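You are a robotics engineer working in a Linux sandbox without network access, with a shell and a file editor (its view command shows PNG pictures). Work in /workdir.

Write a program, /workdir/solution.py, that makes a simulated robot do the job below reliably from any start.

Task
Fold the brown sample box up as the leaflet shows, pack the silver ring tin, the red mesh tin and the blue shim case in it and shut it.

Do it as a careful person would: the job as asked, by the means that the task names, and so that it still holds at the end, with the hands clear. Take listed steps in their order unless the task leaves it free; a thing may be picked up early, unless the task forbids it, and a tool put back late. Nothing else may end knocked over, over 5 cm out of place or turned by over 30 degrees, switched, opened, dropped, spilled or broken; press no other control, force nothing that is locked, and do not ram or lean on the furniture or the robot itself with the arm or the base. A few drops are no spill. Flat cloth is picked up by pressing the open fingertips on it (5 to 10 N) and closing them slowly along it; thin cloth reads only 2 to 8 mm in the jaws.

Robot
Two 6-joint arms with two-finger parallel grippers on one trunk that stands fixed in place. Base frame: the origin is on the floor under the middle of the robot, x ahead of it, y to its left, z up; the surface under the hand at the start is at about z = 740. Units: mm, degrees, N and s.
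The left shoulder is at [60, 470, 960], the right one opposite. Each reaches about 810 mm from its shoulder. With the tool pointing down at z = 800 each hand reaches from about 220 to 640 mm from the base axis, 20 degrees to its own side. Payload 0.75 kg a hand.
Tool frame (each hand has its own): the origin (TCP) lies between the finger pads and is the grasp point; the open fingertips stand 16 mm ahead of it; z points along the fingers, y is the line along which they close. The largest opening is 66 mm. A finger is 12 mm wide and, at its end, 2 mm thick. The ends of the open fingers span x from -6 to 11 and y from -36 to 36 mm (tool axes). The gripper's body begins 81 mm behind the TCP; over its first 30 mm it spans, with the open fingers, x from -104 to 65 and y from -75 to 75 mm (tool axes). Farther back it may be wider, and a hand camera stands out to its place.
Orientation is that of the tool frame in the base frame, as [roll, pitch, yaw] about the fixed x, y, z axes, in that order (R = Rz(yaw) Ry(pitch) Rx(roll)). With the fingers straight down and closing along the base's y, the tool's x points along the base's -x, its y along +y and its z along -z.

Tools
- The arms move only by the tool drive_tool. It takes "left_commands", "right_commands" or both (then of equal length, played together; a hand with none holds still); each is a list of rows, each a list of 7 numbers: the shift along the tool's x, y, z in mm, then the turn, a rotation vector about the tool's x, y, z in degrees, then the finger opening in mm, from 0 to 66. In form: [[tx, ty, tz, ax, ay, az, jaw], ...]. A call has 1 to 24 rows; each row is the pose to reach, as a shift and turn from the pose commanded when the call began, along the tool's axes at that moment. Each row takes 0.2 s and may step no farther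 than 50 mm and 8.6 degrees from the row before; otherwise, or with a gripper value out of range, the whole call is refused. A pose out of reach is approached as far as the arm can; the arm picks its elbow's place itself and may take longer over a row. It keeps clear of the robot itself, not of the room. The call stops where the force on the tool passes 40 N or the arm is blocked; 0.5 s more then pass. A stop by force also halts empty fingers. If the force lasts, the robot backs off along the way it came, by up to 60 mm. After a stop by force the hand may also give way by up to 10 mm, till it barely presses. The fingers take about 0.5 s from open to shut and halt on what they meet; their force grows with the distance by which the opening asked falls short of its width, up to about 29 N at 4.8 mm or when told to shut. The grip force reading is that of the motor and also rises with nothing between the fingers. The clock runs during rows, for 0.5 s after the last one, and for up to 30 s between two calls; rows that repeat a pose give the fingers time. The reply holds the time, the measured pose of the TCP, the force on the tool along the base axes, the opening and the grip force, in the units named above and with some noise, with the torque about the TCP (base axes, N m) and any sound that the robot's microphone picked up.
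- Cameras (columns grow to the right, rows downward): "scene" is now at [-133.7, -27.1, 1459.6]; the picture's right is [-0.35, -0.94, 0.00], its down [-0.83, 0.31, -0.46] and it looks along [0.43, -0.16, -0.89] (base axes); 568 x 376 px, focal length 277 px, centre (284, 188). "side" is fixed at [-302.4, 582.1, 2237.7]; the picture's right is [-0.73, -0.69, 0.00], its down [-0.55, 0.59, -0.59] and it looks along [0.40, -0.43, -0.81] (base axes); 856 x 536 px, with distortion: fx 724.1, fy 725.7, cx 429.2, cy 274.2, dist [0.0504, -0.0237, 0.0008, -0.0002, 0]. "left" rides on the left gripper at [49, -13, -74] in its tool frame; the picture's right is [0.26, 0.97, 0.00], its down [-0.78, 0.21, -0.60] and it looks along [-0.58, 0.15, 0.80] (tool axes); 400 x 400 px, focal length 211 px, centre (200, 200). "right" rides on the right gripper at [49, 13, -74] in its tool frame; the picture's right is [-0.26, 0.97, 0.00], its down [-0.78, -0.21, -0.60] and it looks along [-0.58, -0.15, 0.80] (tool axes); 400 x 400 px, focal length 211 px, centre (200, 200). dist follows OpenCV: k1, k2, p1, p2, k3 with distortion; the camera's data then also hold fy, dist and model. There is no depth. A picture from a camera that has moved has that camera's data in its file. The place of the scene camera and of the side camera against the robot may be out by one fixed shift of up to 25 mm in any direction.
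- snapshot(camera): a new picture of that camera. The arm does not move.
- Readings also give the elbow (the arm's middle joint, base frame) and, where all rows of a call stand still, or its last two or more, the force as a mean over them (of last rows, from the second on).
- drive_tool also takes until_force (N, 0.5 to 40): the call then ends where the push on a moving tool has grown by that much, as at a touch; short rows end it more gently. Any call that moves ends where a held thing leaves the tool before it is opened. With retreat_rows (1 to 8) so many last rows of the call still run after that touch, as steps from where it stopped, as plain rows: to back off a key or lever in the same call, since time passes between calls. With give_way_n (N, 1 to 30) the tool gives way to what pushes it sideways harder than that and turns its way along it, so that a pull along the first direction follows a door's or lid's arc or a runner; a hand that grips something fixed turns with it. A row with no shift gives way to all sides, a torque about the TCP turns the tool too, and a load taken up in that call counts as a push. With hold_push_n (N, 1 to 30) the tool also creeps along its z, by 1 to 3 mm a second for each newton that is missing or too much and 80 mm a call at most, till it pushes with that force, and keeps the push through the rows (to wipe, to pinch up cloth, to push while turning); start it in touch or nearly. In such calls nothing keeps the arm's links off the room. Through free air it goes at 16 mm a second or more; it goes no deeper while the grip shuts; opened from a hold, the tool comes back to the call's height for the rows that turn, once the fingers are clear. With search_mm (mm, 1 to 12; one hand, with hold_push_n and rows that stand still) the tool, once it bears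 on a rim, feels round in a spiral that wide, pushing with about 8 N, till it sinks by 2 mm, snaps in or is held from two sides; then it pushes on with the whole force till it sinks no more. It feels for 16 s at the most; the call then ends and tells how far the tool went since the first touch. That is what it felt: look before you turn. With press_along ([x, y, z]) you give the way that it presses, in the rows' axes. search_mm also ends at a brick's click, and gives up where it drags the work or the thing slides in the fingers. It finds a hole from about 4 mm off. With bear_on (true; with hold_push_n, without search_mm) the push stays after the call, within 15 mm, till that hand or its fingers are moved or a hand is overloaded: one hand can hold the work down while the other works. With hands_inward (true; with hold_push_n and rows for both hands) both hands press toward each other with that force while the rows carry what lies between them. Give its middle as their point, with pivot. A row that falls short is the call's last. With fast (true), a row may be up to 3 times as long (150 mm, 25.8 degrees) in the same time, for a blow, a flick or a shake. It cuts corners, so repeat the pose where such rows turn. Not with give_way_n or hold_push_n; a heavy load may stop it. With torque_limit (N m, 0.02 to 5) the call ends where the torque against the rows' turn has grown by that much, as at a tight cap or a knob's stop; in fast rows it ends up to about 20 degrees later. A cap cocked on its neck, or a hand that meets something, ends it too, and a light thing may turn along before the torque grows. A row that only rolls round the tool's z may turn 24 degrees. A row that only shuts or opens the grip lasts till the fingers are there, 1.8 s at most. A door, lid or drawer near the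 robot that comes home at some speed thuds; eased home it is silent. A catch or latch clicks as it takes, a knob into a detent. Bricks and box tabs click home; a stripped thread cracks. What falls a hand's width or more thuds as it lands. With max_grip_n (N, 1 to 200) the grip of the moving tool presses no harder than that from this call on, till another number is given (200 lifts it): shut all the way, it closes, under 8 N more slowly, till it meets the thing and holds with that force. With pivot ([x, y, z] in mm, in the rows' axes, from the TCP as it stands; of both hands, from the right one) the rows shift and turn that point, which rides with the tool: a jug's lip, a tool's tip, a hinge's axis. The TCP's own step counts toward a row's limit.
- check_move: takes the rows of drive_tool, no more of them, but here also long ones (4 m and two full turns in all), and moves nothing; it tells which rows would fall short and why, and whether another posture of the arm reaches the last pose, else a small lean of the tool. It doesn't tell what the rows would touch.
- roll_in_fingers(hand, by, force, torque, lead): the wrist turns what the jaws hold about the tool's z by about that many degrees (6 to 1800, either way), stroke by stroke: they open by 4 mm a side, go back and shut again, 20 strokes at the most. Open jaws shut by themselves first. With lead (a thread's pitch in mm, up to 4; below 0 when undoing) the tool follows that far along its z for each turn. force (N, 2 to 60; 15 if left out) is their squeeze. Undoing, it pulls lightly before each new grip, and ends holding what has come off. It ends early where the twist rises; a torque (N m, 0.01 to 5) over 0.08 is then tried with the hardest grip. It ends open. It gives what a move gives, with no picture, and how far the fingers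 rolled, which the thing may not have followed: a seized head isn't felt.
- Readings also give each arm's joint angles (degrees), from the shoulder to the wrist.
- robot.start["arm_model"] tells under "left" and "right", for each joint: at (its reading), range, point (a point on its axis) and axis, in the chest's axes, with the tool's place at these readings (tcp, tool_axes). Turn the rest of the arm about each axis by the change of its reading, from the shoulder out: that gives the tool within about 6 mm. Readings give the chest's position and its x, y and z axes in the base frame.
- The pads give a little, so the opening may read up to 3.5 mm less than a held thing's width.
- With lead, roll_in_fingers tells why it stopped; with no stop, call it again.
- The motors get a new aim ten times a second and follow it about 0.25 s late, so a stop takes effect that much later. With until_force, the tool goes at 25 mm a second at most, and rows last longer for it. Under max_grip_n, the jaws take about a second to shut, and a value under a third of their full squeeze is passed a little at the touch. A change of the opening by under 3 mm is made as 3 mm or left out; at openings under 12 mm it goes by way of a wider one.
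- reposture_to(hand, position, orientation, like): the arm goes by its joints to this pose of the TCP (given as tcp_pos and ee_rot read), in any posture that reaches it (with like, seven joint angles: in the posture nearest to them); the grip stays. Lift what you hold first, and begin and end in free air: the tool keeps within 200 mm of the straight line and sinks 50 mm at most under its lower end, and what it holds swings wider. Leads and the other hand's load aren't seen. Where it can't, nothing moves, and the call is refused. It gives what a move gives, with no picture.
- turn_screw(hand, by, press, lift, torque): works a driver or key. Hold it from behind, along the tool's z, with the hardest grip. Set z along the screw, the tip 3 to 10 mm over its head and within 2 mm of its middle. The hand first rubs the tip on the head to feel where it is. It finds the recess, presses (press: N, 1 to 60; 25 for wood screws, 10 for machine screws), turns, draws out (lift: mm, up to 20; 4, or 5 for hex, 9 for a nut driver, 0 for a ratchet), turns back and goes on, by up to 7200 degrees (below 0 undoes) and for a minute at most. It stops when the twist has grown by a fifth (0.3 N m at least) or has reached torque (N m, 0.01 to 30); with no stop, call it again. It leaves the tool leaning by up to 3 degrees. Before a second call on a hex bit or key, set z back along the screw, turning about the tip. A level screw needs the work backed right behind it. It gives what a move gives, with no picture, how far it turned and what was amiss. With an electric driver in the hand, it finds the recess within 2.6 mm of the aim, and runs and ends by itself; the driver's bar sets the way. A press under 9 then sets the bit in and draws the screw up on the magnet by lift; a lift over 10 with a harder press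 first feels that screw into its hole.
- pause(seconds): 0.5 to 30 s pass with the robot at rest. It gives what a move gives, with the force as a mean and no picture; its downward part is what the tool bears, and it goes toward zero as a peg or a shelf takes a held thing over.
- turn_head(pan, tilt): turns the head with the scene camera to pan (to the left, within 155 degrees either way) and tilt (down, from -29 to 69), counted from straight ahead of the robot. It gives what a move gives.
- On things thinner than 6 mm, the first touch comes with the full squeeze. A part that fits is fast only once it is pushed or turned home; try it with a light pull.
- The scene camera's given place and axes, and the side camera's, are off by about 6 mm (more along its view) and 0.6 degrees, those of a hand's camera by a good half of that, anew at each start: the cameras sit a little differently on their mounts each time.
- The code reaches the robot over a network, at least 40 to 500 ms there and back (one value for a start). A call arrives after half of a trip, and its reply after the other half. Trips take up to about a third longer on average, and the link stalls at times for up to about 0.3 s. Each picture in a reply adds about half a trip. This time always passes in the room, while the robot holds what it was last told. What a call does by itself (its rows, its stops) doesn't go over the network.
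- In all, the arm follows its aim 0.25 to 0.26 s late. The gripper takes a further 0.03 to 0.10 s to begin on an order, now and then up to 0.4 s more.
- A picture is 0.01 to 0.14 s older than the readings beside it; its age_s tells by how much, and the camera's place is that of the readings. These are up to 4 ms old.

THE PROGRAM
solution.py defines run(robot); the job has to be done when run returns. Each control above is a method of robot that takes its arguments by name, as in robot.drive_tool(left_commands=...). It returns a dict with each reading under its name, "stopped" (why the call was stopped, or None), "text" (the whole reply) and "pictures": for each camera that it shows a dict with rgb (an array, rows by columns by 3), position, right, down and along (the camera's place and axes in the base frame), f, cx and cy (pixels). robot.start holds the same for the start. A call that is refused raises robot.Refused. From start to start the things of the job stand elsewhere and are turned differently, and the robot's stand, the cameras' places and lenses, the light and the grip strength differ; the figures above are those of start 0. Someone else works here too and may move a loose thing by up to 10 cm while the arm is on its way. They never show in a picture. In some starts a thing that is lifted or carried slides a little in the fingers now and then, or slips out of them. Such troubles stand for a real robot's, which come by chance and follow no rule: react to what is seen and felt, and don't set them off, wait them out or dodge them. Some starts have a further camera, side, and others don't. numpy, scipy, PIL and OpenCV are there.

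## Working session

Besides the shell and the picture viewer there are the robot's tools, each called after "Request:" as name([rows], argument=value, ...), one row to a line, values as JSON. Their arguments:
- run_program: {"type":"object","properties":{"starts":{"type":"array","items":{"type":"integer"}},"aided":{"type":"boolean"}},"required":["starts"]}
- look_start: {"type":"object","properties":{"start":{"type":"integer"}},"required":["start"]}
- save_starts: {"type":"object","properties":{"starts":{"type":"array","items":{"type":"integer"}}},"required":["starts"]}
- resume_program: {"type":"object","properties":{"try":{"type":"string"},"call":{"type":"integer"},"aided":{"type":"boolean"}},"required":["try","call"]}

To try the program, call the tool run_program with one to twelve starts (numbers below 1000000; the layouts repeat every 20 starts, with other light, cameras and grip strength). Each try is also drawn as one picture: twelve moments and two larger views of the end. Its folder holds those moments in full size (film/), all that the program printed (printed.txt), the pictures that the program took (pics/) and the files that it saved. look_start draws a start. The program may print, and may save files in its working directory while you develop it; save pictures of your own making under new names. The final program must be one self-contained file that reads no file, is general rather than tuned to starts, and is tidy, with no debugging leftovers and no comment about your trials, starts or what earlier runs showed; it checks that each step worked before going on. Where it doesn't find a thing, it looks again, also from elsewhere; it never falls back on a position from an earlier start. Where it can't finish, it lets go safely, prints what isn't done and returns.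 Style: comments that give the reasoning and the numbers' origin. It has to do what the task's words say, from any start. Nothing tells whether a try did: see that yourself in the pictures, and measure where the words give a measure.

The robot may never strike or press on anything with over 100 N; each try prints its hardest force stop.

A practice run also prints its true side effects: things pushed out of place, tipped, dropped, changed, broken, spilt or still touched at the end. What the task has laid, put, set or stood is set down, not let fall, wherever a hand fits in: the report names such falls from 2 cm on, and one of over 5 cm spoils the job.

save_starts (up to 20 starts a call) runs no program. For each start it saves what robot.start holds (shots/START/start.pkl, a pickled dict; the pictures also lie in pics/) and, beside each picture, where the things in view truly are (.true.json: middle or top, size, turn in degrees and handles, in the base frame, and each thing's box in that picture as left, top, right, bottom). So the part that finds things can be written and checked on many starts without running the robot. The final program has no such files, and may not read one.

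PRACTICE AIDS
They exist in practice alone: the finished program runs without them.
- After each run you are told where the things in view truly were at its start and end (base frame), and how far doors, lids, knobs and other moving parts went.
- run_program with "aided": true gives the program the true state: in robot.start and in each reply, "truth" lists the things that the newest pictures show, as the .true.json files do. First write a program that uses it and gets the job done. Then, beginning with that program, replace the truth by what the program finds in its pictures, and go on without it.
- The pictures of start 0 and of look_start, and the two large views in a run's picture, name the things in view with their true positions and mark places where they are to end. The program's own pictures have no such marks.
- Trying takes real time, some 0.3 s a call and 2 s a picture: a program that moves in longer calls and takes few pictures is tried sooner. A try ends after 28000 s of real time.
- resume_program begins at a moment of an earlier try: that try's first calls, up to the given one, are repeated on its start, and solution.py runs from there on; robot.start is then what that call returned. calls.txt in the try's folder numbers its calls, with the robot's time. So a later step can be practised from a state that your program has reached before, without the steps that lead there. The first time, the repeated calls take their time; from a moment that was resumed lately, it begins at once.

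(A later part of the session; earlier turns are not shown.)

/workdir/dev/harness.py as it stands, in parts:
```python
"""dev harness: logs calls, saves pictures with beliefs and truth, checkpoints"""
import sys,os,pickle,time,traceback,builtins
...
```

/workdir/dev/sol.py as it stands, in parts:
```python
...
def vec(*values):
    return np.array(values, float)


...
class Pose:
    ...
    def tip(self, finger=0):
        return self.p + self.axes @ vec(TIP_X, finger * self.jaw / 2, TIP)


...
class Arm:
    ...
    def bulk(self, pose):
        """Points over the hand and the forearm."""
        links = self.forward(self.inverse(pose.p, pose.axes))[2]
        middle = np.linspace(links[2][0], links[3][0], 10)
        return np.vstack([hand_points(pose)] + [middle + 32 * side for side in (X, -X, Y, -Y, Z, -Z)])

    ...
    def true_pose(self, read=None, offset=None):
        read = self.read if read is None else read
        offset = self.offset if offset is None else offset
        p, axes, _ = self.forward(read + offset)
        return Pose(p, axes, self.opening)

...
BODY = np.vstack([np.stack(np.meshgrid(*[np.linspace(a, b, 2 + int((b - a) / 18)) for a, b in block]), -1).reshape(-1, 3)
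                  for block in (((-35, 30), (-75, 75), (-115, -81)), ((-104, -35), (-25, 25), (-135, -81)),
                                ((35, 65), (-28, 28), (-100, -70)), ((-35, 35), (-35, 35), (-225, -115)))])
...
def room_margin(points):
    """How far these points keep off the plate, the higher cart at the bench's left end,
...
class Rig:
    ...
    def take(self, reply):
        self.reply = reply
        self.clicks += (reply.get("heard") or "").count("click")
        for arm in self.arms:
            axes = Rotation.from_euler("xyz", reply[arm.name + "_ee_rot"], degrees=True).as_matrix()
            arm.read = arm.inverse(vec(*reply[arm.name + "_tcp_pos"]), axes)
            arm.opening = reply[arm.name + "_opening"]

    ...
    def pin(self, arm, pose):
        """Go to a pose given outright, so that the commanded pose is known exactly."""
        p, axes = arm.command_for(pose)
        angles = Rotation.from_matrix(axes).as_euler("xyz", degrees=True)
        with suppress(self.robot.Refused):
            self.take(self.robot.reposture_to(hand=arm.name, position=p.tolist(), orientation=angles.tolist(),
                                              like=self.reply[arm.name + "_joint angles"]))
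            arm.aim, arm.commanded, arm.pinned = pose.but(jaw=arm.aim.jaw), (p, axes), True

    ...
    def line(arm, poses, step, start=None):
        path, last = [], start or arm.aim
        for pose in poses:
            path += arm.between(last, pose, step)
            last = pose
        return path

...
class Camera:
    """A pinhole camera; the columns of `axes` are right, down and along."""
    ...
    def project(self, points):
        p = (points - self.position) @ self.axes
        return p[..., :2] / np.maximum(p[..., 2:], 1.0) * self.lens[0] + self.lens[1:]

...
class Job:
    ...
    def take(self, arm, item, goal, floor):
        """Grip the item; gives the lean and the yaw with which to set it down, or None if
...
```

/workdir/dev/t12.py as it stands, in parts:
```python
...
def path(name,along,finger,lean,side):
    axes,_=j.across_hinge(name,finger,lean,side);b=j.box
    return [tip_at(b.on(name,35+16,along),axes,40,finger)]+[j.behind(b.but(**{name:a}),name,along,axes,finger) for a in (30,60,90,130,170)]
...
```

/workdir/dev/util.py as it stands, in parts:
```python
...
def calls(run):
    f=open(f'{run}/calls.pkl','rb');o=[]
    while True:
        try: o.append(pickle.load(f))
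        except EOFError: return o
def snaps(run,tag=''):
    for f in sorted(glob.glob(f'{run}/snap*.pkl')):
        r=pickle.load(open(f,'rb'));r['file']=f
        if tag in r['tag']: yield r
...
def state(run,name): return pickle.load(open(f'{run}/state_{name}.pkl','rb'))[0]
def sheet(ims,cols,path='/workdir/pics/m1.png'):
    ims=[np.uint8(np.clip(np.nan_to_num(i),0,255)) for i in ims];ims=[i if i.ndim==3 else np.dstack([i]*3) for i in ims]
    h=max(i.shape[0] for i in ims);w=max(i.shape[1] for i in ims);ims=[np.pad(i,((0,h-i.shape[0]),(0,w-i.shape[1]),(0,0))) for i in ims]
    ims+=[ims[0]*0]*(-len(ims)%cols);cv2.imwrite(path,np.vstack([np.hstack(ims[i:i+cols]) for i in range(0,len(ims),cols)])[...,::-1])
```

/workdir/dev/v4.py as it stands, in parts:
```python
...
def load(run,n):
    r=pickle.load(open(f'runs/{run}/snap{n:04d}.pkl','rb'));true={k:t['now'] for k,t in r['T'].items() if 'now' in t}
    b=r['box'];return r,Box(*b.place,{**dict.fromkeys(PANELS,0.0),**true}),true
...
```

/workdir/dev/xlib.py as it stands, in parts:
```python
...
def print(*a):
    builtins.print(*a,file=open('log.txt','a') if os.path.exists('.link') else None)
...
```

```bash
cd /workdir && awk '/###### 2 /,/###### 4 /' runs/062_start15/log.txt | cut -c1-200; cat runs/062_start15/printed.txt | head
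```

```text
[119] ###### 2 the right side
[125] slid l tip [-107.   176.1    3.9] err [-3.5  2.4  0.1] F [ 6.1 -6.9  2.8] jaw 0.0 T[395, -75, 742] -12 t0 
[125] slid r tip [-42.1   3.5   2.7] err [-2.   0.5 -1.1] F [-2.9 -5.2  4.3] jaw 0.0 T[395, -75, 742] -12 t0 
[130] locate [ -3.8 -27.8 -10.9] [390.2 -74.8 -11.9] 0.78 61 T[395, -74, 742] -12 t0 
[137] slid l tip [-63.2  90.4   3.6] err [-3.8  2.2 -0.3] F [ 5.  -7.   3.3] jaw 0.0 T[399, -49, 741] -2 t0 
[137] slid r tip [153.4   5.5   4.1] err [-2.3  3.3  0.3] F [-4.6 -8.6  4.8] jaw 0.0 T[399, -49, 741] -2 t0 
[141] locate [-0.8 -2.  -1.1] [393.2 -49.   -2.1] 0.99 96 T[399, -49, 742] -2 t0 
[147] locate [ 1.6 -1.8  0. ] [394.7 -50.9  -2.1] 0.99 156 T[399, -50, 741] -2 t0 
[147] gauge {'right side': (0, 1, 0.0)} 
[147] locate [ 0.  -0.2  0. ] [394.7 -51.   -2.1] 0.99 154 T[399, -50, 741] -2 t0 
[149] bench r tip [ -14.3 -125.3   15.3] err [ 0.7 -0.3  1.7] F [-4.5 -2.4  6.1] jaw 39.8 T[399, -50, 741] -2 t0 
[151] kinked r tip [ -19.2 -102.3   50. ] err [-4.2  5.2  4.4] F [ -0.  -11.1   0.3] jaw 40.2 T[399, -49, 741] -2 t0 rs=51
[153] let go r tip [ -15.6 -135.6   45.3] err [-0.6 -0.6 -0.3] F [ 4.8  3.5 -5.4] jaw 39.8 T[399, -49, 741] -2 t0 rs=28
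[156] locate [0.3 0.8 0. ] [395.  -50.3  -2. ] 0.99 155 T[399, -49, 741] -2 t0 rs=28
[156] gauge {'right side': (22, 27, 27.8)} 
[156] locate [-0.  -0.1  0. ] [395.  -50.4  -2. ] 0.99 154 T[399, -49, 741] -2 t0 rs=28
[158] folded r tip [-22.9 -48.8  38.8] err [-7.9  6.   2.3] F [ -7.3 -10.5  13.3] jaw 39.4 T[399, -50, 741] -2 t0 rbe=-15 rfe=-15 rs=143
[159] held r tip [-22.9 -47.4  37.2] err [-7.9  7.5  0.7] F [-4.5 -7.6  9.3] jaw 39.8 T[399, -50, 741] -2 t0 rbe=-28 rfe=-28 rs=146
[160] released r tip [ -16.6 -102.9   70.8] err [-1.6 -0.3 -1.5] F [ 4.7  4.2 -5.3] jaw 39.8 T[399, -50, 741] -2 t0 rbe=-13 rfe=-13 rs=87
[163] locate [ 0.7  0.5 -0.1] [395.7 -49.8  -2.2] 0.98 182 T[399, -50, 741] -2 t0 rbe=-13 rfe=-13 rs=87
[163] gauge {'right side': (85, 86, 86.6)} 
[163] locate [-0. -0. -0.] [395.6 -49.8  -2.2] 0.98 182 T[399, -50, 741] -2 t0 rbe=-13 rfe=-13 rs=87
[166] === saved s02 call 166 t 459.5 T[400, -51, 742] -2 t0 rbe=-13 rfe=-13 rs=87
[166] ###### 3 the left side
[170] locate [ 0.4 -1.4  0.4] [396.  -51.2  -1.8] 0.97 157 T[400, -51, 741] -2 t0 rbe=-13 rfe=-13 rs=87
[170] gauge {'left side': (0, 0, 0.0)} 
[170] locate [ 0. -0.  0.] [396.  -51.2  -1.8] 0.97 157 T[400, -51, 741] -2 t0 rbe=-13 rfe=-13 rs=87
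[174] bench l tip [-14.5 118.5  19.2] err [ 0.5 -6.6  5.6] F [-3.3 -0.5  7.2] jaw 39.0 T[400, -51, 741] -2 t0 rbe=-13 rfe=-13 rs=87
[176] kinked l tip [-41.2  86.6  47.6] err [-26.2 -21.   -2. ] F [ 0.2  1.2 -4.6] jaw 39.0 T[399, -51, 741] -2 t0 rbe=-13 rfe=-13 rs=87
[178] let go l tip [-16.1 135.6  47.1] err [-1.1  0.5 -2.5] F [ 7.9 -5.  -5.2] jaw 39.0 T[399, -51, 741] -2 t0 rbe=-13 rfe=-13 rs=87
[181] locate [-0.2  0.7  0. ] [395.8 -50.5  -1.8] 0.73 118 T[399, -51, 741] -2 t0 rbe=-13 rfe=-13 rs=87
[181] gauge {'left side': (22, 0, 0.0)} 
[181] locate [-0.3  0.2  0. ] [395.5 -50.3  -1.7] 0.98 159 T[399, -51, 741] -2 t0 rbe=-13 rfe=-13 rs=87
[185] bench l tip [-15.2 117.4  19.5] err [-0.1 -7.7  5.9] F [-1.6 -3.4  5.2] jaw 39.8 T[399, -50, 741] -2 t0 rbe=-13 rfe=-13 rs=87
[187] kinked l tip [-41.5  86.9  47.9] err [-26.5 -20.6  -1.6] F [-0.8  1.5 -5. ] jaw 39.8 T[399, -50, 741] -2 t0 rbe=-13 rfe=-13 rs=87
[189] let go l tip [-16.5 135.4  46.7] err [-1.5  0.3 -2.9] F [ 5.8 -4.9 -3.9] jaw 39.8 T[399, -50, 741] -2 t0 rbe=-13 rfe=-13 rs=87
[192] locate [-0.5  0.3 -0.1] [395.  -50.   -1.8] 0.72 118 T[399, -50, 741] -2 t0 rbe=-13 rfe=-13 rs=87
[192] gauge {'left side': (22, 0, 0.0)} 
[192] locate [-0.3  0.1  0. ] [394.7 -49.9  -1.7] 0.99 164 T[399, -50, 741] -2 t0 rbe=-13 rfe=-13 rs=87
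[196] bench l tip [-15.1 116.9  19.3] err [-0.1 -8.2  5.7] F [-2.1 -3.   5.7] jaw 39.4 T[399, -50, 741] -2 t0 rbe=-13 rfe=-13 rs=87
[198] kinked l tip [-41.1  87.5  45.9] err [-26.1 -20.   -3.6] F [-0.5  1.4 -4.5] jaw 39.4 T[399, -50, 741] -2 t0 rbe=-13 rfe=-13 rs=87
[200] let go l tip [-16.5 135.5  45.9] err [-1.5  0.4 -3.6] F [ 6.1 -5.  -4.9] jaw 39.4 T[399, -50, 741] -2 t0 rbe=-13 rfe=-13 rs=87
[202] locate [ 0.4  0.3 -0.1] [395.2 -49.6  -1.8] 0.69 115 T[399, -50, 741] -2 t0 rbe=-13 rfe=-13 rs=87
[202] gauge {'left side': (22, 0, 0.0)} 
[202] locate [-0.4  0.1  0.1] [394.8 -49.5  -1.7] 0.98 160 T[399, -50, 741] -2 t0 rbe=-13 rfe=-13 rs=87
[202] TROUBLE raise_side the left side did not come up T[399, -50, 741] -2 t0 rbe=-13 rfe=-13 rs=87
[210] locate [-1.  -2.8  0.2] [393.8 -52.3  -1.5] 0.96 155 T[398, -52, 741] -2 t0 rbe=-13 rfe=-13 rs=86
[210] gauge {'left side': (0, 1, 0.0)} 
[210] locate [-0.   0.3 -0.1] [393.8 -51.9  -1.6] 0.96 155 T[398, -52, 741] -2 t0 rbe=-13 rfe=-13 rs=86
[214] bench l tip [-13.7 118.9  19.5] err [ 1.3 -6.2  6. ] F [-2.6 -1.2  8. ] jaw 41.0 T[398, -52, 741] -2 t0 rbe=-13 rfe=-13 rs=86
[216] kinked l tip [-41.5  87.2  46.6] err [-26.5 -20.3  -2.5] F [-0.1  1.7 -5.7] jaw 41.7 T[398, -52, 741] -2 t0 rbe=-13 rfe=-13 rs=86
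[218] let go l tip [-15.3 135.3  46.6] err [-0.3  0.2 -2.6] F [ 5.9 -4.8 -4.8] jaw 41.7 T[398, -51, 741] -2 t0 rbe=-13 rfe=-13 rs=86
[220] locate [0.  0.8 0.1] [393.8 -51.2  -1.5] 0.72 115 T[398, -51, 741] -2 t0 rbe=-13 rfe=-13 rs=86
[220] gauge {'left side': (22, 0, 0.0)} 
[220] locate [-0.3  0.2  0. ] [393.5 -51.   -1.5] 0.98 159 T[398, -51, 741] -2 t0 rbe=-13 rfe=-13 rs=86
[224] bench l tip [-12.8 118.7  23.6] err [ 2.2 -6.4 10. ] F [-3.6  0.3 13.1] jaw 41.7 T[397, -51, 741] -2 t0 rbe=-13 rfe=-13 rs=86
[226] kinked l tip [-41.7  87.7  50.1] err [-26.7 -19.9  -2.8] F [-0.6  1.1 -4.6] jaw 41.7 T[397, -51, 741] -2 t0 rbe=-13 rfe=-13 rs=86
[228] let go l tip [-16.  135.7  50.3] err [-1.   0.6 -2.7] F [ 5.8 -5.  -4.8] jaw 41.7 T[397, -51, 741] -2 t0 rbe=-13 rfe=-13 rs=86
[230] locate [-0.3  0.1 -0.1] [393.2 -50.9  -1.5] 0.7 116 T[397, -51, 741] -2 t0 rbe=-13 rfe=-13 rs=86
[230] gauge {'left side': (22, 0, 0.0)} 
[230] locate [-0.3  0.2  0. ] [393.  -50.7  -1.5] 0.98 159 T[397, -51, 741] -2 t0 rbe=-13 rfe=-13 rs=86
[234] bench l tip [-13.8 118.   19.6] err [ 1.2 -7.1  6.1] F [-3.5 -1.8  8.2] jaw 41.3 T[397, -51, 741] -2 t0 rbe=-13 rfe=-13 rs=86
[236] kinked l tip [-40.6  87.5  47.4] err [-25.6 -20.   -1.7] F [-0.4  1.7 -5. ] jaw 41.7 T[397, -51, 741] -2 t0 rbe=-13 rfe=-13 rs=86
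[238] let go l tip [-16.  135.3  46.2] err [-1.   0.3 -3. ] F [ 5.8 -4.6 -6.1] jaw 41.7 T[397, -51, 741] -2 t0 rbe=-13 rfe=-13 rs=86
[240] locate [0.5 0.2 0.1] [393.5 -50.5  -1.4] 0.7 114 T[397, -51, 741] -2 t0 rbe=-13 rfe=-13 rs=86
[240] gauge {'left side': (22, 0, 0.0)} 
[240] locate [-0.3  0.   0.1] [393.2 -50.4  -1.4] 0.98 161 T[397, -51, 741] -2 t0 rbe=-13 rfe=-13 rs=86
[240] TROUBLE raise_side the left side did not come up T[397, -51, 741] -2 t0 rbe=-13 rfe=-13 rs=86
[248] locate [-0.9 -3.3  0.2] [392.3 -53.7  -1.2] 0.97 155 T[396, -54, 741] -1 t0 rbe=-13 rfe=-13 rs=86
[248] gauge {'left side': (0, 0, 0.0)} 
[248] locate [ 0.   0.1 -0. ] [392.3 -53.6  -1.2] 0.97 155 T[396, -54, 741] -1 t0 rbe=-13 rfe=-13 rs=86
[250] bench l tip [-13.9 120.7  17.6] err [ 1.1 -4.3  4. ] F [-2.1 -0.8  5.1] jaw 41.7 T[396, -54, 741] -1 t0 rbe=-13 rfe=-13 rs=86
[252] kinked l tip [-17.9 104.3  49. ] err [-2.9 -3.3  2. ] F [ 0.  12.6  3.4] jaw 39.4 T[396, -54, 741] -1 t0 ls=49 rbe=-13 rfe=-13 rs=86
[254] let go l tip [-15.7 135.2  45.5] err [-0.7  0.2 -1.5] F [ 6.5 -5.  -4.9] jaw 38.6 T[396, -54, 741] -1 t0 ls=28 rbe=-13 rfe=-13 rs=86
[256] locate [-0.6 -1.1  0.1] [391.8 -54.7  -1.1] 0.96 125 T[396, -54, 741] -1 t0 ls=28 rbe=-13 rfe=-13 rs=86
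[256] gauge {'left side': (22, 26, 27.8)} 
[256] locate [0.1 0.1 0. ] [391.8 -54.6  -1.1] 0.98 126 T[396, -54, 741] -1 t0 ls=28 rbe=-13 rfe=-13 rs=86
[258] folded l tip [-24.1  49.8  38.4] err [-9.1 -5.   1.9] F [-9.2 14.2 13.8] jaw 38.6 T[396, -54, 741] -1 t0 lbe=-19 lfe=-19 ls=144 rbe=-13 rfe=-13 rs=86
[259] held l tip [-24.   48.1  36.5] err [-9.  -6.7 -0. ] F [-5.8  9.3 10. ] jaw 39.0 T[396, -54, 741] -1 t0 lbe=-34 lfe=-34 ls=148 rbe=-13 rfe=-13 rs=86
[260] released l tip [-15.6 102.9  70.2] err [-0.6  0.3 -2.1] F [ 5.5 -5.  -4.9] jaw 39.0 T[396, -54, 741] -1 t0 lbe=-16 lfe=-16 ls=88 rbe=-13 rfe=-13 rs=86
[263] locate [ 0.3  0.2 -0.1] [392.2 -54.5  -1.2] 0.97 136 T[396, -54, 741] -1 t0 lbe=-16 lfe=-16 ls=88 rbe=-13 rfe=-13 rs=86
[263] gauge {'left side': (85, 84, 87.7)} 
[263] locate [ 0.1 -0.   0. ] [392.3 -54.5  -1.2] 0.98 137 T[396, -54, 741] -1 t0 lbe=-16 lfe=-16 ls=88 rbe=-13 rfe=-13 rs=86
[266] === saved s03 call 266 t 782.4 T[396, -53, 742] -1 t0 lbe=-16 lfe=-16 ls=88 rbe=-13 rfe=-13 rs=86
[266] ###### 4 the left front ear
clear_bench: a pose is out of the left arm's reach
raise_side: the left side did not come up
raise_side: the left side did not come up
```

```bash
cd /workdir && for d in runs/059_* runs/060_* runs/062_*; do echo "$d $(grep -E 'bench [lr]' $d/log.txt | sed -E 's/.*bench ([lr]).*err (\[[^]]*\]).*T(\[[^]]*\]) (-?[0-9]+).*/\1\2\3\4/' | head -2| tr '\n' ' ')"; done; ls runs/062_start15 | head -30; ls runs/062_start15/film
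```

```text
runs/059_start1 r[-1.   0.1  1.9][388, -57, 741]1 l[ 1.  -0.6  3.7][388, -56, 741]1 
runs/059_start2 r[1.1 0.4 3. ][396, -46, 741]0 l[ 0.4 -0.9  3.5][398, -45, 741]0 
runs/059_start3 r[0.  0.4 2.8][396, -57, 741]1 l[ 0.5 -0.5  3.1][396, -56, 741]1 
runs/059_start4 
runs/059_start5 r[-0.2  0.2  2.7][393, -51, 741]0 l[-0.  -0.2  1.4][394, -52, 741]0 
runs/059_start6 r[-0.1 -0.8  2.3][396, -49, 741]0 l[ 0.2 -1.6  1.4][399, -46, 741]0 
runs/060_start10 r[-0.2 -0.4  2.3][395, -51, 741]1 l[ 1.3 -0.5  2.3][396, -51, 741]2 
runs/060_start11 
runs/060_start4 
runs/060_start7 r[-0.   0.3  2.5][390, -53, 741]1 l[ 1.  -0.2  1.6][391, -55, 741]1 
runs/060_start8 r[-0.6  0.3  1.4][391, -52, 741]-3 l[ 0.1 -0.5  2.1][391, -53, 741]-3 
runs/060_start9 r[ 0.1 -0.3  3.5][394, -48, 741]1 l[ 2.  -0.7  2.3][395, -48, 741]1 
runs/062_start11 r[1.5 1.  2.6][395, -52, 741]-1 l[0.6 0.  0.5][397, -52, 741]0 
runs/062_start12 r[0.2 0.4 3.4][397, -46, 741]0 l[ 1.6 -0.2  1.4][397, -46, 741]0 
runs/062_start13 r[1.7 0.1 2.2][388, -56, 741]-1 l[0.7 0.5 0.3][390, -55, 741]-1 
runs/062_start14 r[ 0.8 -0.3  3. ][389, -50, 741]-1 l[ 0.4 -0.5  1.8][389, -50, 741]0 
runs/062_start15 r[ 0.7 -0.3  1.7][399, -50, 741]-2 l[ 0.5 -6.6  5.6][400, -51, 741]-2 
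runs/062_start4 r[ 0.2 -1.7  0. ][394, -56, 741]-4 l[ 0.5 -0.4  1.1][395, -56, 741]-4 
calls.pkl
calls.txt
film
film.png
log.txt
pics
printed.txt
snap0004.pkl
snap0006.pkl
snap0008.pkl
snap0010.pkl
snap0012.pkl
snap0014.pkl
snap0016.pkl
snap0018.pkl
snap0021.pkl
snap0023.pkl
snap0025.pkl
snap0027.pkl
snap0029.pkl
snap0031.pkl
snap0033.pkl
snap0035.pkl
snap0037.pkl
snap0040.pkl
snap0043.pkl
snap0046.pkl
snap0049.pkl
snap0052.pkl
snap0055.pkl
00_0s.png
01_48s.png
02_109s.png
03_186s.png
04_293s.png
05_459s.png
06_639s.png
07_845s.png
08_1049s.png
09_1294s.png
10_1602s.png
11_1932s.png
```

```bash
cd /workdir && cat > /tmp/a.py <<'E'
import pickle,sys
sys.path.insert(0,'/workdir/dev')
from harness import *
import cv2
s=pickle.load(open('runs/062_start15/snap0170.pkl','rb'))
print({k:(v.get('centre'),v.get('size')) for k,v in s['T'].items() if 'now' not in v})
j,n,T=pickle.load(open('runs/062_start15/state_s02.pkl','rb'))
f=open('runs/062_start15/calls.pkl','rb')
while True:
    n,name,arms,reply,T=pickle.load(f)
    if n in (171,172,173,174,249,250):
        j.rig.take(reply); a=j.left; p=a.true_pose(); b=p.p+BODY@p.axes.T
        print(n,'tip',p.tip(1),'aim',arms[0][4].tip(1),'room',room_margin(a.bulk(p)),'max y',b[b[:,1].argmax()],'low',b[b[:,2].argmin()],reply['left_wrist_force'],a.read)
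    if n>250: break
E
python3 /tmp/a.py
```

```text
{'brown sample box': ([400.0, -51.0, 741.0], [183.0, 138.0, 3.0]), 'silver ring tin': ([251.0, 157.0, 749.0], [54.0, 54.0, 18.0]), 'inside': (None, [156.0, 101.0]), 'red mesh tin': ([260.0, -428.0, 749.0], [46.0, 46.0, 18.0]), 'blue shim case': ([334.0, 151.0, 749.0], [60.0, 40.0, 18.0]), 'spare rack': ([550.0, 530.0, 834.0], [250.0, 263.0, 68.0])}
171 tip [386.3  87.1 753.6] aim [385.4  88.4 750.4] room 23.01456658645722 max y [360.  270.  912.3] low [363.2 195.9 782.4] [-4.8, 2.8, 6.0] [-36.   38.1 105.  -79.8  35.3  33.1]
172 tip [386.6  86.8 753.4] aim [385.4  88.4 750.4] room 23.268674326600433 max y [360.3 269.9 911.8] low [363.5 195.6 782.1] [-4.6, 2.1, 6.6] [-36.   38.2 104.9 -80.   35.3  33.3]
173 tip [387.4  86.3 753.4] aim [385.4  88.4 750.4] room 23.68505353158085 max y [360.2 269.8 911.1] low [363.9 195.1 781.6] [1.2, -1.6, 8.4] [-36.   38.3 104.9 -80.5  35.3  33.7]
174 tip [385.9  81.3 745.2] aim [385.4  88.4 739.4] room 28.248236713815402 max y [360.3 265.7 902.1] low [363.4 190.4 773. ] [-3.3, -0.4, 7.2] [-36.5  39.9 104.1 -81.9  35.2  35.3]
249 tip [380.7  85.9 750.6] aim [380.3  85.9 750.4] room 25.511024109649355 max y [352.7 267.4 910.4] low [356.3 193.4 780.5] [-4.7, 3.9, 5.6] [-36.8  38.  106.  -81.9  34.4  34.1]
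250 tip [381.6  82.  742.7] aim [380.3  85.9 739.4] room 28.851017429696583 max y [353.  264.9 900.7] low [357.5 189.8 771.5] [-2.1, -0.8, 5.1] [-37.1  39.5 105.3 -84.1  34.2  36.8]
```

View /workdir/runs/062_start15/film/06_639s.png

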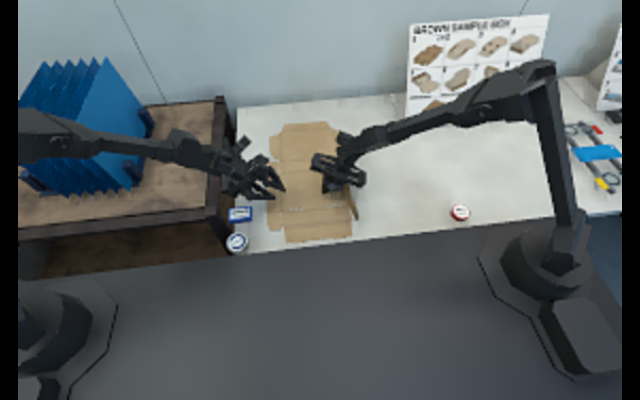

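```bash
cd /workdir && cat > /tmp/a.py <<'E'
import pickle,sys,glob
sys.path.insert(0,'/workdir/dev')
from harness import *
for d in sorted(glob.glob('runs/059_*')+glob.glob('runs/06[02]_*')):
    try: j,n,T=pickle.load(open(d+'/state_s02.pkl','rb'))
    except Exception as e: continue
    print(d,{k[:6]:(v.get('centre'),v.get('yaw')) for k,v in T.items() if 'now' not in v and k not in('inside',)})
j,n,T=pickle.load(open('runs/062_start15/state_s02.pkl','rb'))
f=open('runs/062_start15/calls.pkl','rb')
while True:
    n,name,arms,reply,T=pickle.load(f)
    if n in (171,172,173,174,175,176,249,250):
        j.rig.take(reply); a=j.left; p=a.true_pose(); b=p.p+BODY@p.axes.T
        print(n,(a.read-arms[0][0]).round(2).tolist(),arms[0][2].round(2).tolist(),reply['left_wrist_force'],reply['left_ft_torque'],T['blue shim case']['centre'],T['blue shim case']['yaw'])
    if n>250: break
print(j.left.offset)
E
python3 /tmp/a.py
```

```text
runs/059_start1 {'brown ': ([388.0, -58.0, 742.0], -89.0), 'silver': ([243.0, 155.0, 749.0], -89.0), 'red me': ([266.0, -374.0, 749.0], -154.0), 'blue s': ([324.0, 150.0, 749.0], -90.0), 'sample': ([594.0, -489.0, 873.0], -83.0)}
runs/059_start2 {'brown ': ([397.0, -47.0, 742.0], -90.0), 'silver': ([249.0, 157.0, 749.0], -112.0), 'red me': ([407.0, -389.0, 749.0], -113.0), 'blue s': ([331.0, 156.0, 749.0], -90.0), 'sample': ([598.0, -496.0, 873.0], -79.0)}
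runs/059_start3 {'brown ': ([396.0, -57.0, 742.0], -89.0), 'silver': ([251.0, 156.0, 749.0], -100.0), 'red me': ([337.0, -388.0, 749.0], -90.0), 'blue s': ([330.0, 155.0, 749.0], -91.0), 'sample': ([547.0, -508.0, 873.0], -81.0), 'spare ': ([500.0, 580.0, 834.0], 0.0)}
runs/059_start5 {'brown ': ([394.0, -53.0, 742.0], -90.0), 'silver': ([248.0, 156.0, 749.0], -60.0), 'red me': ([252.0, -348.0, 749.0], -74.0), 'blue s': ([329.0, 152.0, 749.0], -90.0), 'sample': ([538.0, -501.0, 873.0], -107.0)}
runs/059_start6 {'brown ': ([396.0, -49.0, 742.0], -90.0), 'silver': ([253.0, 154.0, 749.0], -37.0), 'red me': ([282.0, -371.0, 749.0], -97.0), 'blue s': ([333.0, 151.0, 749.0], -90.0), 'sample': ([548.0, -525.0, 873.0], -87.0)}
runs/060_start10 {'brown ': ([396.0, -53.0, 742.0], -88.0), 'silver': ([243.0, 157.0, 749.0], -106.0), 'red me': ([239.0, -352.0, 749.0], -112.0), 'blue s': ([329.0, 156.0, 749.0], -91.0), 'sample': ([576.0, -540.0, 873.0], -83.0)}
runs/060_start7 {'brown ': ([391.0, -55.0, 742.0], -89.0), 'silver': ([248.0, 155.0, 749.0], -48.0), 'red me': ([225.0, -379.0, 749.0], -78.0), 'blue s': ([330.0, 153.0, 749.0], -91.0), 'sample': ([540.0, -536.0, 873.0], -78.0)}
runs/060_start8 {'brown ': ([391.0, -53.0, 742.0], -93.0), 'silver': ([243.0, 154.0, 749.0], -29.0), 'red me': ([235.0, -368.0, 749.0], -123.0), 'blue s': ([325.0, 151.0, 749.0], -90.0), 'sample': ([572.0, -550.0, 873.0], -86.0)}
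runs/060_start9 {'brown ': ([394.0, -49.0, 742.0], -89.0), 'silver': ([247.0, 159.0, 749.0], -50.0), 'red me': ([280.0, -399.0, 749.0], -74.0), 'blue s': ([328.0, 152.0, 749.0], -90.0), 'sample': ([562.0, -537.0, 873.0], -98.0)}
runs/062_start11 {'brown ': ([396.0, -53.0, 742.0], -90.0), 'silver': ([247.0, 155.0, 749.0], -138.0), 'red me': ([247.0, -387.0, 749.0], -98.0), 'blue s': ([329.0, 149.0, 749.0], -89.0), 'sample': ([557.0, -556.0, 873.0], -82.0)}
runs/062_start12 {'brown ': ([397.0, -47.0, 742.0], -90.0), 'silver': ([254.0, 159.0, 749.0], -38.0), 'red me': ([338.0, -389.0, 749.0], -99.0), 'blue s': ([333.0, 157.0, 749.0], -91.0), 'sample': ([605.0, -540.0, 873.0], -95.0), 'spare ': ([500.0, 580.0, 834.0], 0.0)}
runs/062_start13 {'brown ': ([389.0, -57.0, 742.0], -90.0), 'silver': ([242.0, 149.0, 749.0], -75.0), 'red me': ([273.0, -372.0, 749.0], -108.0), 'blue s': ([323.0, 149.0, 749.0], -89.0), 'sample': ([580.0, -521.0, 873.0], -106.0)}
runs/062_start14 {'brown ': ([389.0, -51.0, 742.0], -90.0), 'silver': ([243.0, 156.0, 749.0], -50.0), 'red me': ([303.0, -395.0, 749.0], -93.0), 'blue s': ([322.0, 154.0, 749.0], -90.0), 'sample': ([510.0, -526.0, 873.0], -88.0)}
runs/062_start15 {'brown ': ([400.0, -51.0, 742.0], -92.0), 'silver': ([251.0, 157.0, 749.0], -68.0), 'red me': ([260.0, -428.0, 749.0], -96.0), 'blue s': ([334.0, 151.0, 749.0], -90.0), 'spare ': ([550.0, 530.0, 834.0], 0.0)}
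runs/062_start4 {'brown ': ([394.0, -58.0, 742.0], -94.0), 'silver': ([247.0, 154.0, 749.0], -24.0), 'red me': ([314.0, -387.0, 749.0], -88.0), 'blue s': ([322.0, 153.0, 749.0], -91.0), 'sample': ([570.0, -536.0, 873.0], -83.0)}
171 [-0.01, -0.3, -0.08, 0.14, 0.05, -0.06] [-0.0, -0.0, 0.0, 0.0, -0.0, -0.0] [-4.8, 2.8, 6.0] [0.3, 0.07, 0.02] [334.0, 151.0, 749.0] -90.0
172 [0.01, -0.2, -0.16, -0.02, 0.12, 0.09] [-0.0, 0.21, 0.0, -0.04, -0.0, -0.0] [-4.6, 2.1, 6.6] [0.45, 0.02, 0.09] [334.0, 151.0, 749.0] -90.0
173 [0.02, -0.13, -0.15, -0.6, 0.04, 0.54] [-0.0, 0.35, 0.0, -0.04, -0.08, -0.0] [1.2, -1.6, 8.4] [0.94, 0.03, -0.03] [334.0, 151.0, 749.0] -90.0
174 [-0.5, -0.23, -0.67, -0.11, 0.24, -0.09] [-0.0, 0.29, 0.0, -0.03, -0.07, -0.0] [-3.3, -0.4, 7.2] [0.34, 0.15, 0.03] [334.0, 151.0, 749.0] -90.0
175 [-3.66, 0.21, -0.69, -1.06, 1.82, -0.04] [-0.0, 0.17, 0.0, -0.02, -0.04, -0.0] [-0.1, 1.2, -4.4] [-0.1, 0.05, -0.01] [334.0, 151.0, 749.0] -90.0
176 [-3.35, 0.6, -0.18, -1.11, 0.75, 0.53] [-0.0, 0.12, 0.0, -0.01, -0.03, -0.0] [0.2, 1.2, -4.6] [-0.12, 0.0, -0.05] [334.0, 151.0, 749.0] -90.0
249 [-0.01, -0.06, 0.01, -0.32, 0.03, 0.25] [0.0, 0.0, 0.0, 0.0, -0.0, 0.0] [-4.7, 3.9, 5.6] [0.06, 0.05, -0.01] [334.0, 151.0, 749.0] -90.0
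250 [-0.3, -0.19, -0.35, -0.62, 0.05, 0.59] [0.0, 0.0, 0.0, 0.0, -0.0, 0.0] [-2.1, -0.8, 5.1] [0.29, 0.01, -0.03] [334.0, 151.0, 749.0] -90.0
[-0.2 -0.  -0.2 -0.1  1.1  0.5]
```

```bash
cd /workdir && cat > /tmp/a.py <<'E'
import pickle,sys,glob
sys.path.insert(0,'/workdir/dev')
from harness import *
out=[]
for d in sorted(glob.glob('runs/062_*')):
    for f in sorted(glob.glob(d+'/snap*.pkl')):
        s=pickle.load(open(f,'rb'))
        if s['cam']=='scene': break
    shot=s['shot'];axes=np.stack([shot['right'],shot['down'],shot['along']],1)
    cam=Camera(vec(*shot['position']),axes,(shot['f'],shot['cx'],shot['cy']))
    xs,ys=np.meshgrid(np.arange(800,200,-2.),np.arange(450,50,-2.),indexing='ij')
    P=np.stack([xs,ys,0*xs+806],-1).reshape(-1,3)
    px=cam.project(P).reshape(*xs.shape,2).astype(np.float32)-0.5
    im=cv2.remap(np.ascontiguousarray(shot['rgb']),px[...,0],px[...,1],cv2.INTER_CUBIC)
    for y in (200,243,300): cv2.line(im,((450-y)//2,0),((450-y)//2,20),(255,0,0)); cv2.line(im,((450-y)//2,280),((450-y)//2,300),(255,0,0))
    cv2.putText(im,d[-7:],(2,40),0,0.5,(255,255,0))
    out.append(im)
cv2.imwrite('pics/m1.png',cv2.resize(np.hstack(out),None,fx=1.4,fy=1.4)[...,::-1])
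E
python3 /tmp/a.py
```

```text
(no output)
```

View /workdir/pics/m1.png

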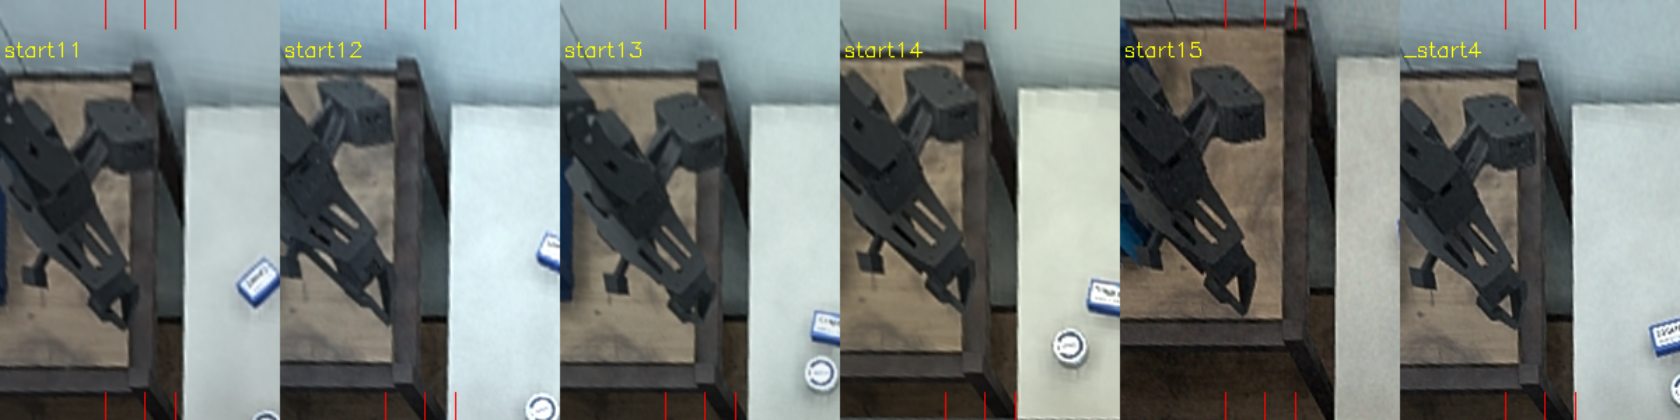

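```bash
cd /workdir && ls shots shots/15 shots/15/pics && cat > /tmp/a.py <<'E'
import pickle,sys,glob,json
sys.path.insert(0,'/workdir/dev')
from harness import *
out=[]
for k in range(20):
    st=pickle.load(open(f'shots/{k}/start.pkl','rb'))
    shot=st['pictures']['scene'];axes=np.stack([shot['right'],shot['down'],shot['along']],1)
    cam=Camera(vec(*shot['position']),axes,(shot['f'],shot['cx'],shot['cy']))
    xs,ys=np.meshgrid(np.arange(900,100,-4.),np.arange(450,-750,-4.),indexing='ij')
    P=np.stack([xs,ys,0*xs+740],-1).reshape(-1,3)
    px=cam.project(P).reshape(*xs.shape,2).astype(np.float32)-0.5
    im=cv2.remap(np.ascontiguousarray(shot['rgb']),px[...,0],px[...,1],cv2.INTER_CUBIC)
    for y in (226,0): cv2.line(im,((450-y)//4,0),((450-y)//4,50),(255,0,0)); cv2.line(im,((450-y)//4,180),((450-y)//4,200),(255,0,0))
    cv2.line(im,(100,(900-745)//4),(130,(900-745)//4),(255,0,0))
    cv2.putText(im,str(k),(2,20),0,0.6,(255,255,0),2)
    out.append(im)
    T=json.load(open(glob.glob(f'shots/{k}/pics/*scene*true.json')[0]))
    print(k,st['chest position'],{t['name'][:10]:[int(c) for c in t['centre'][:2]] for t in T if 'centre' in t and 'now' not in t and t['centre']})
cv2.imwrite('pics/m1.png',np.vstack([np.hstack(out[i:i+5]) for i in range(0,20,5)])[...,::-1])
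E
python3 /tmp/a.py
```

```text
shots:
0
1
10
11
12
13
14
15
16
17
18
19
2
3
4
5
6
7
8
9

shots/15:
pics
start.pkl

shots/15/pics:
000_left.json
000_left.png
000_left.true.json
000_right.json
000_right.png
000_right.true.json
000_scene.json
000_scene.png
000_scene.true.json
000_side.json
000_side.png
000_side.true.json
0 [-0.1, 0.0, 960.0] {}
1 [-0.1, 0.0, 959.8] {}
2 [-0.0, 0.0, 960.0] {}
3 [0.0, 0.1, 960.1] {}
4 [-0.1, 0.0, 960.0] {}
5 [0.0, 0.1, 960.1] {}
6 [0.1, 0.2, 960.0] {}
7 [-0.1, 0.2, 959.9] {}
8 [-0.1, -0.0, 960.0] {}
9 [0.2, 0.0, 960.0] {}
10 [-0.1, -0.2, 960.0] {}
11 [0.0, 0.2, 959.9] {}
12 [0.0, -0.1, 960.1] {}
13 [-0.1, 0.1, 960.0] {}
14 [-0.1, 0.0, 960.0] {}
15 [0.1, 0.1, 960.0] {}
16 [-0.1, -0.0, 960.1] {}
17 [-0.1, -0.0, 960.0] {}
18 [0.1, -0.0, 960.0] {}
19 [0.1, 0.1, 959.9] {}
```

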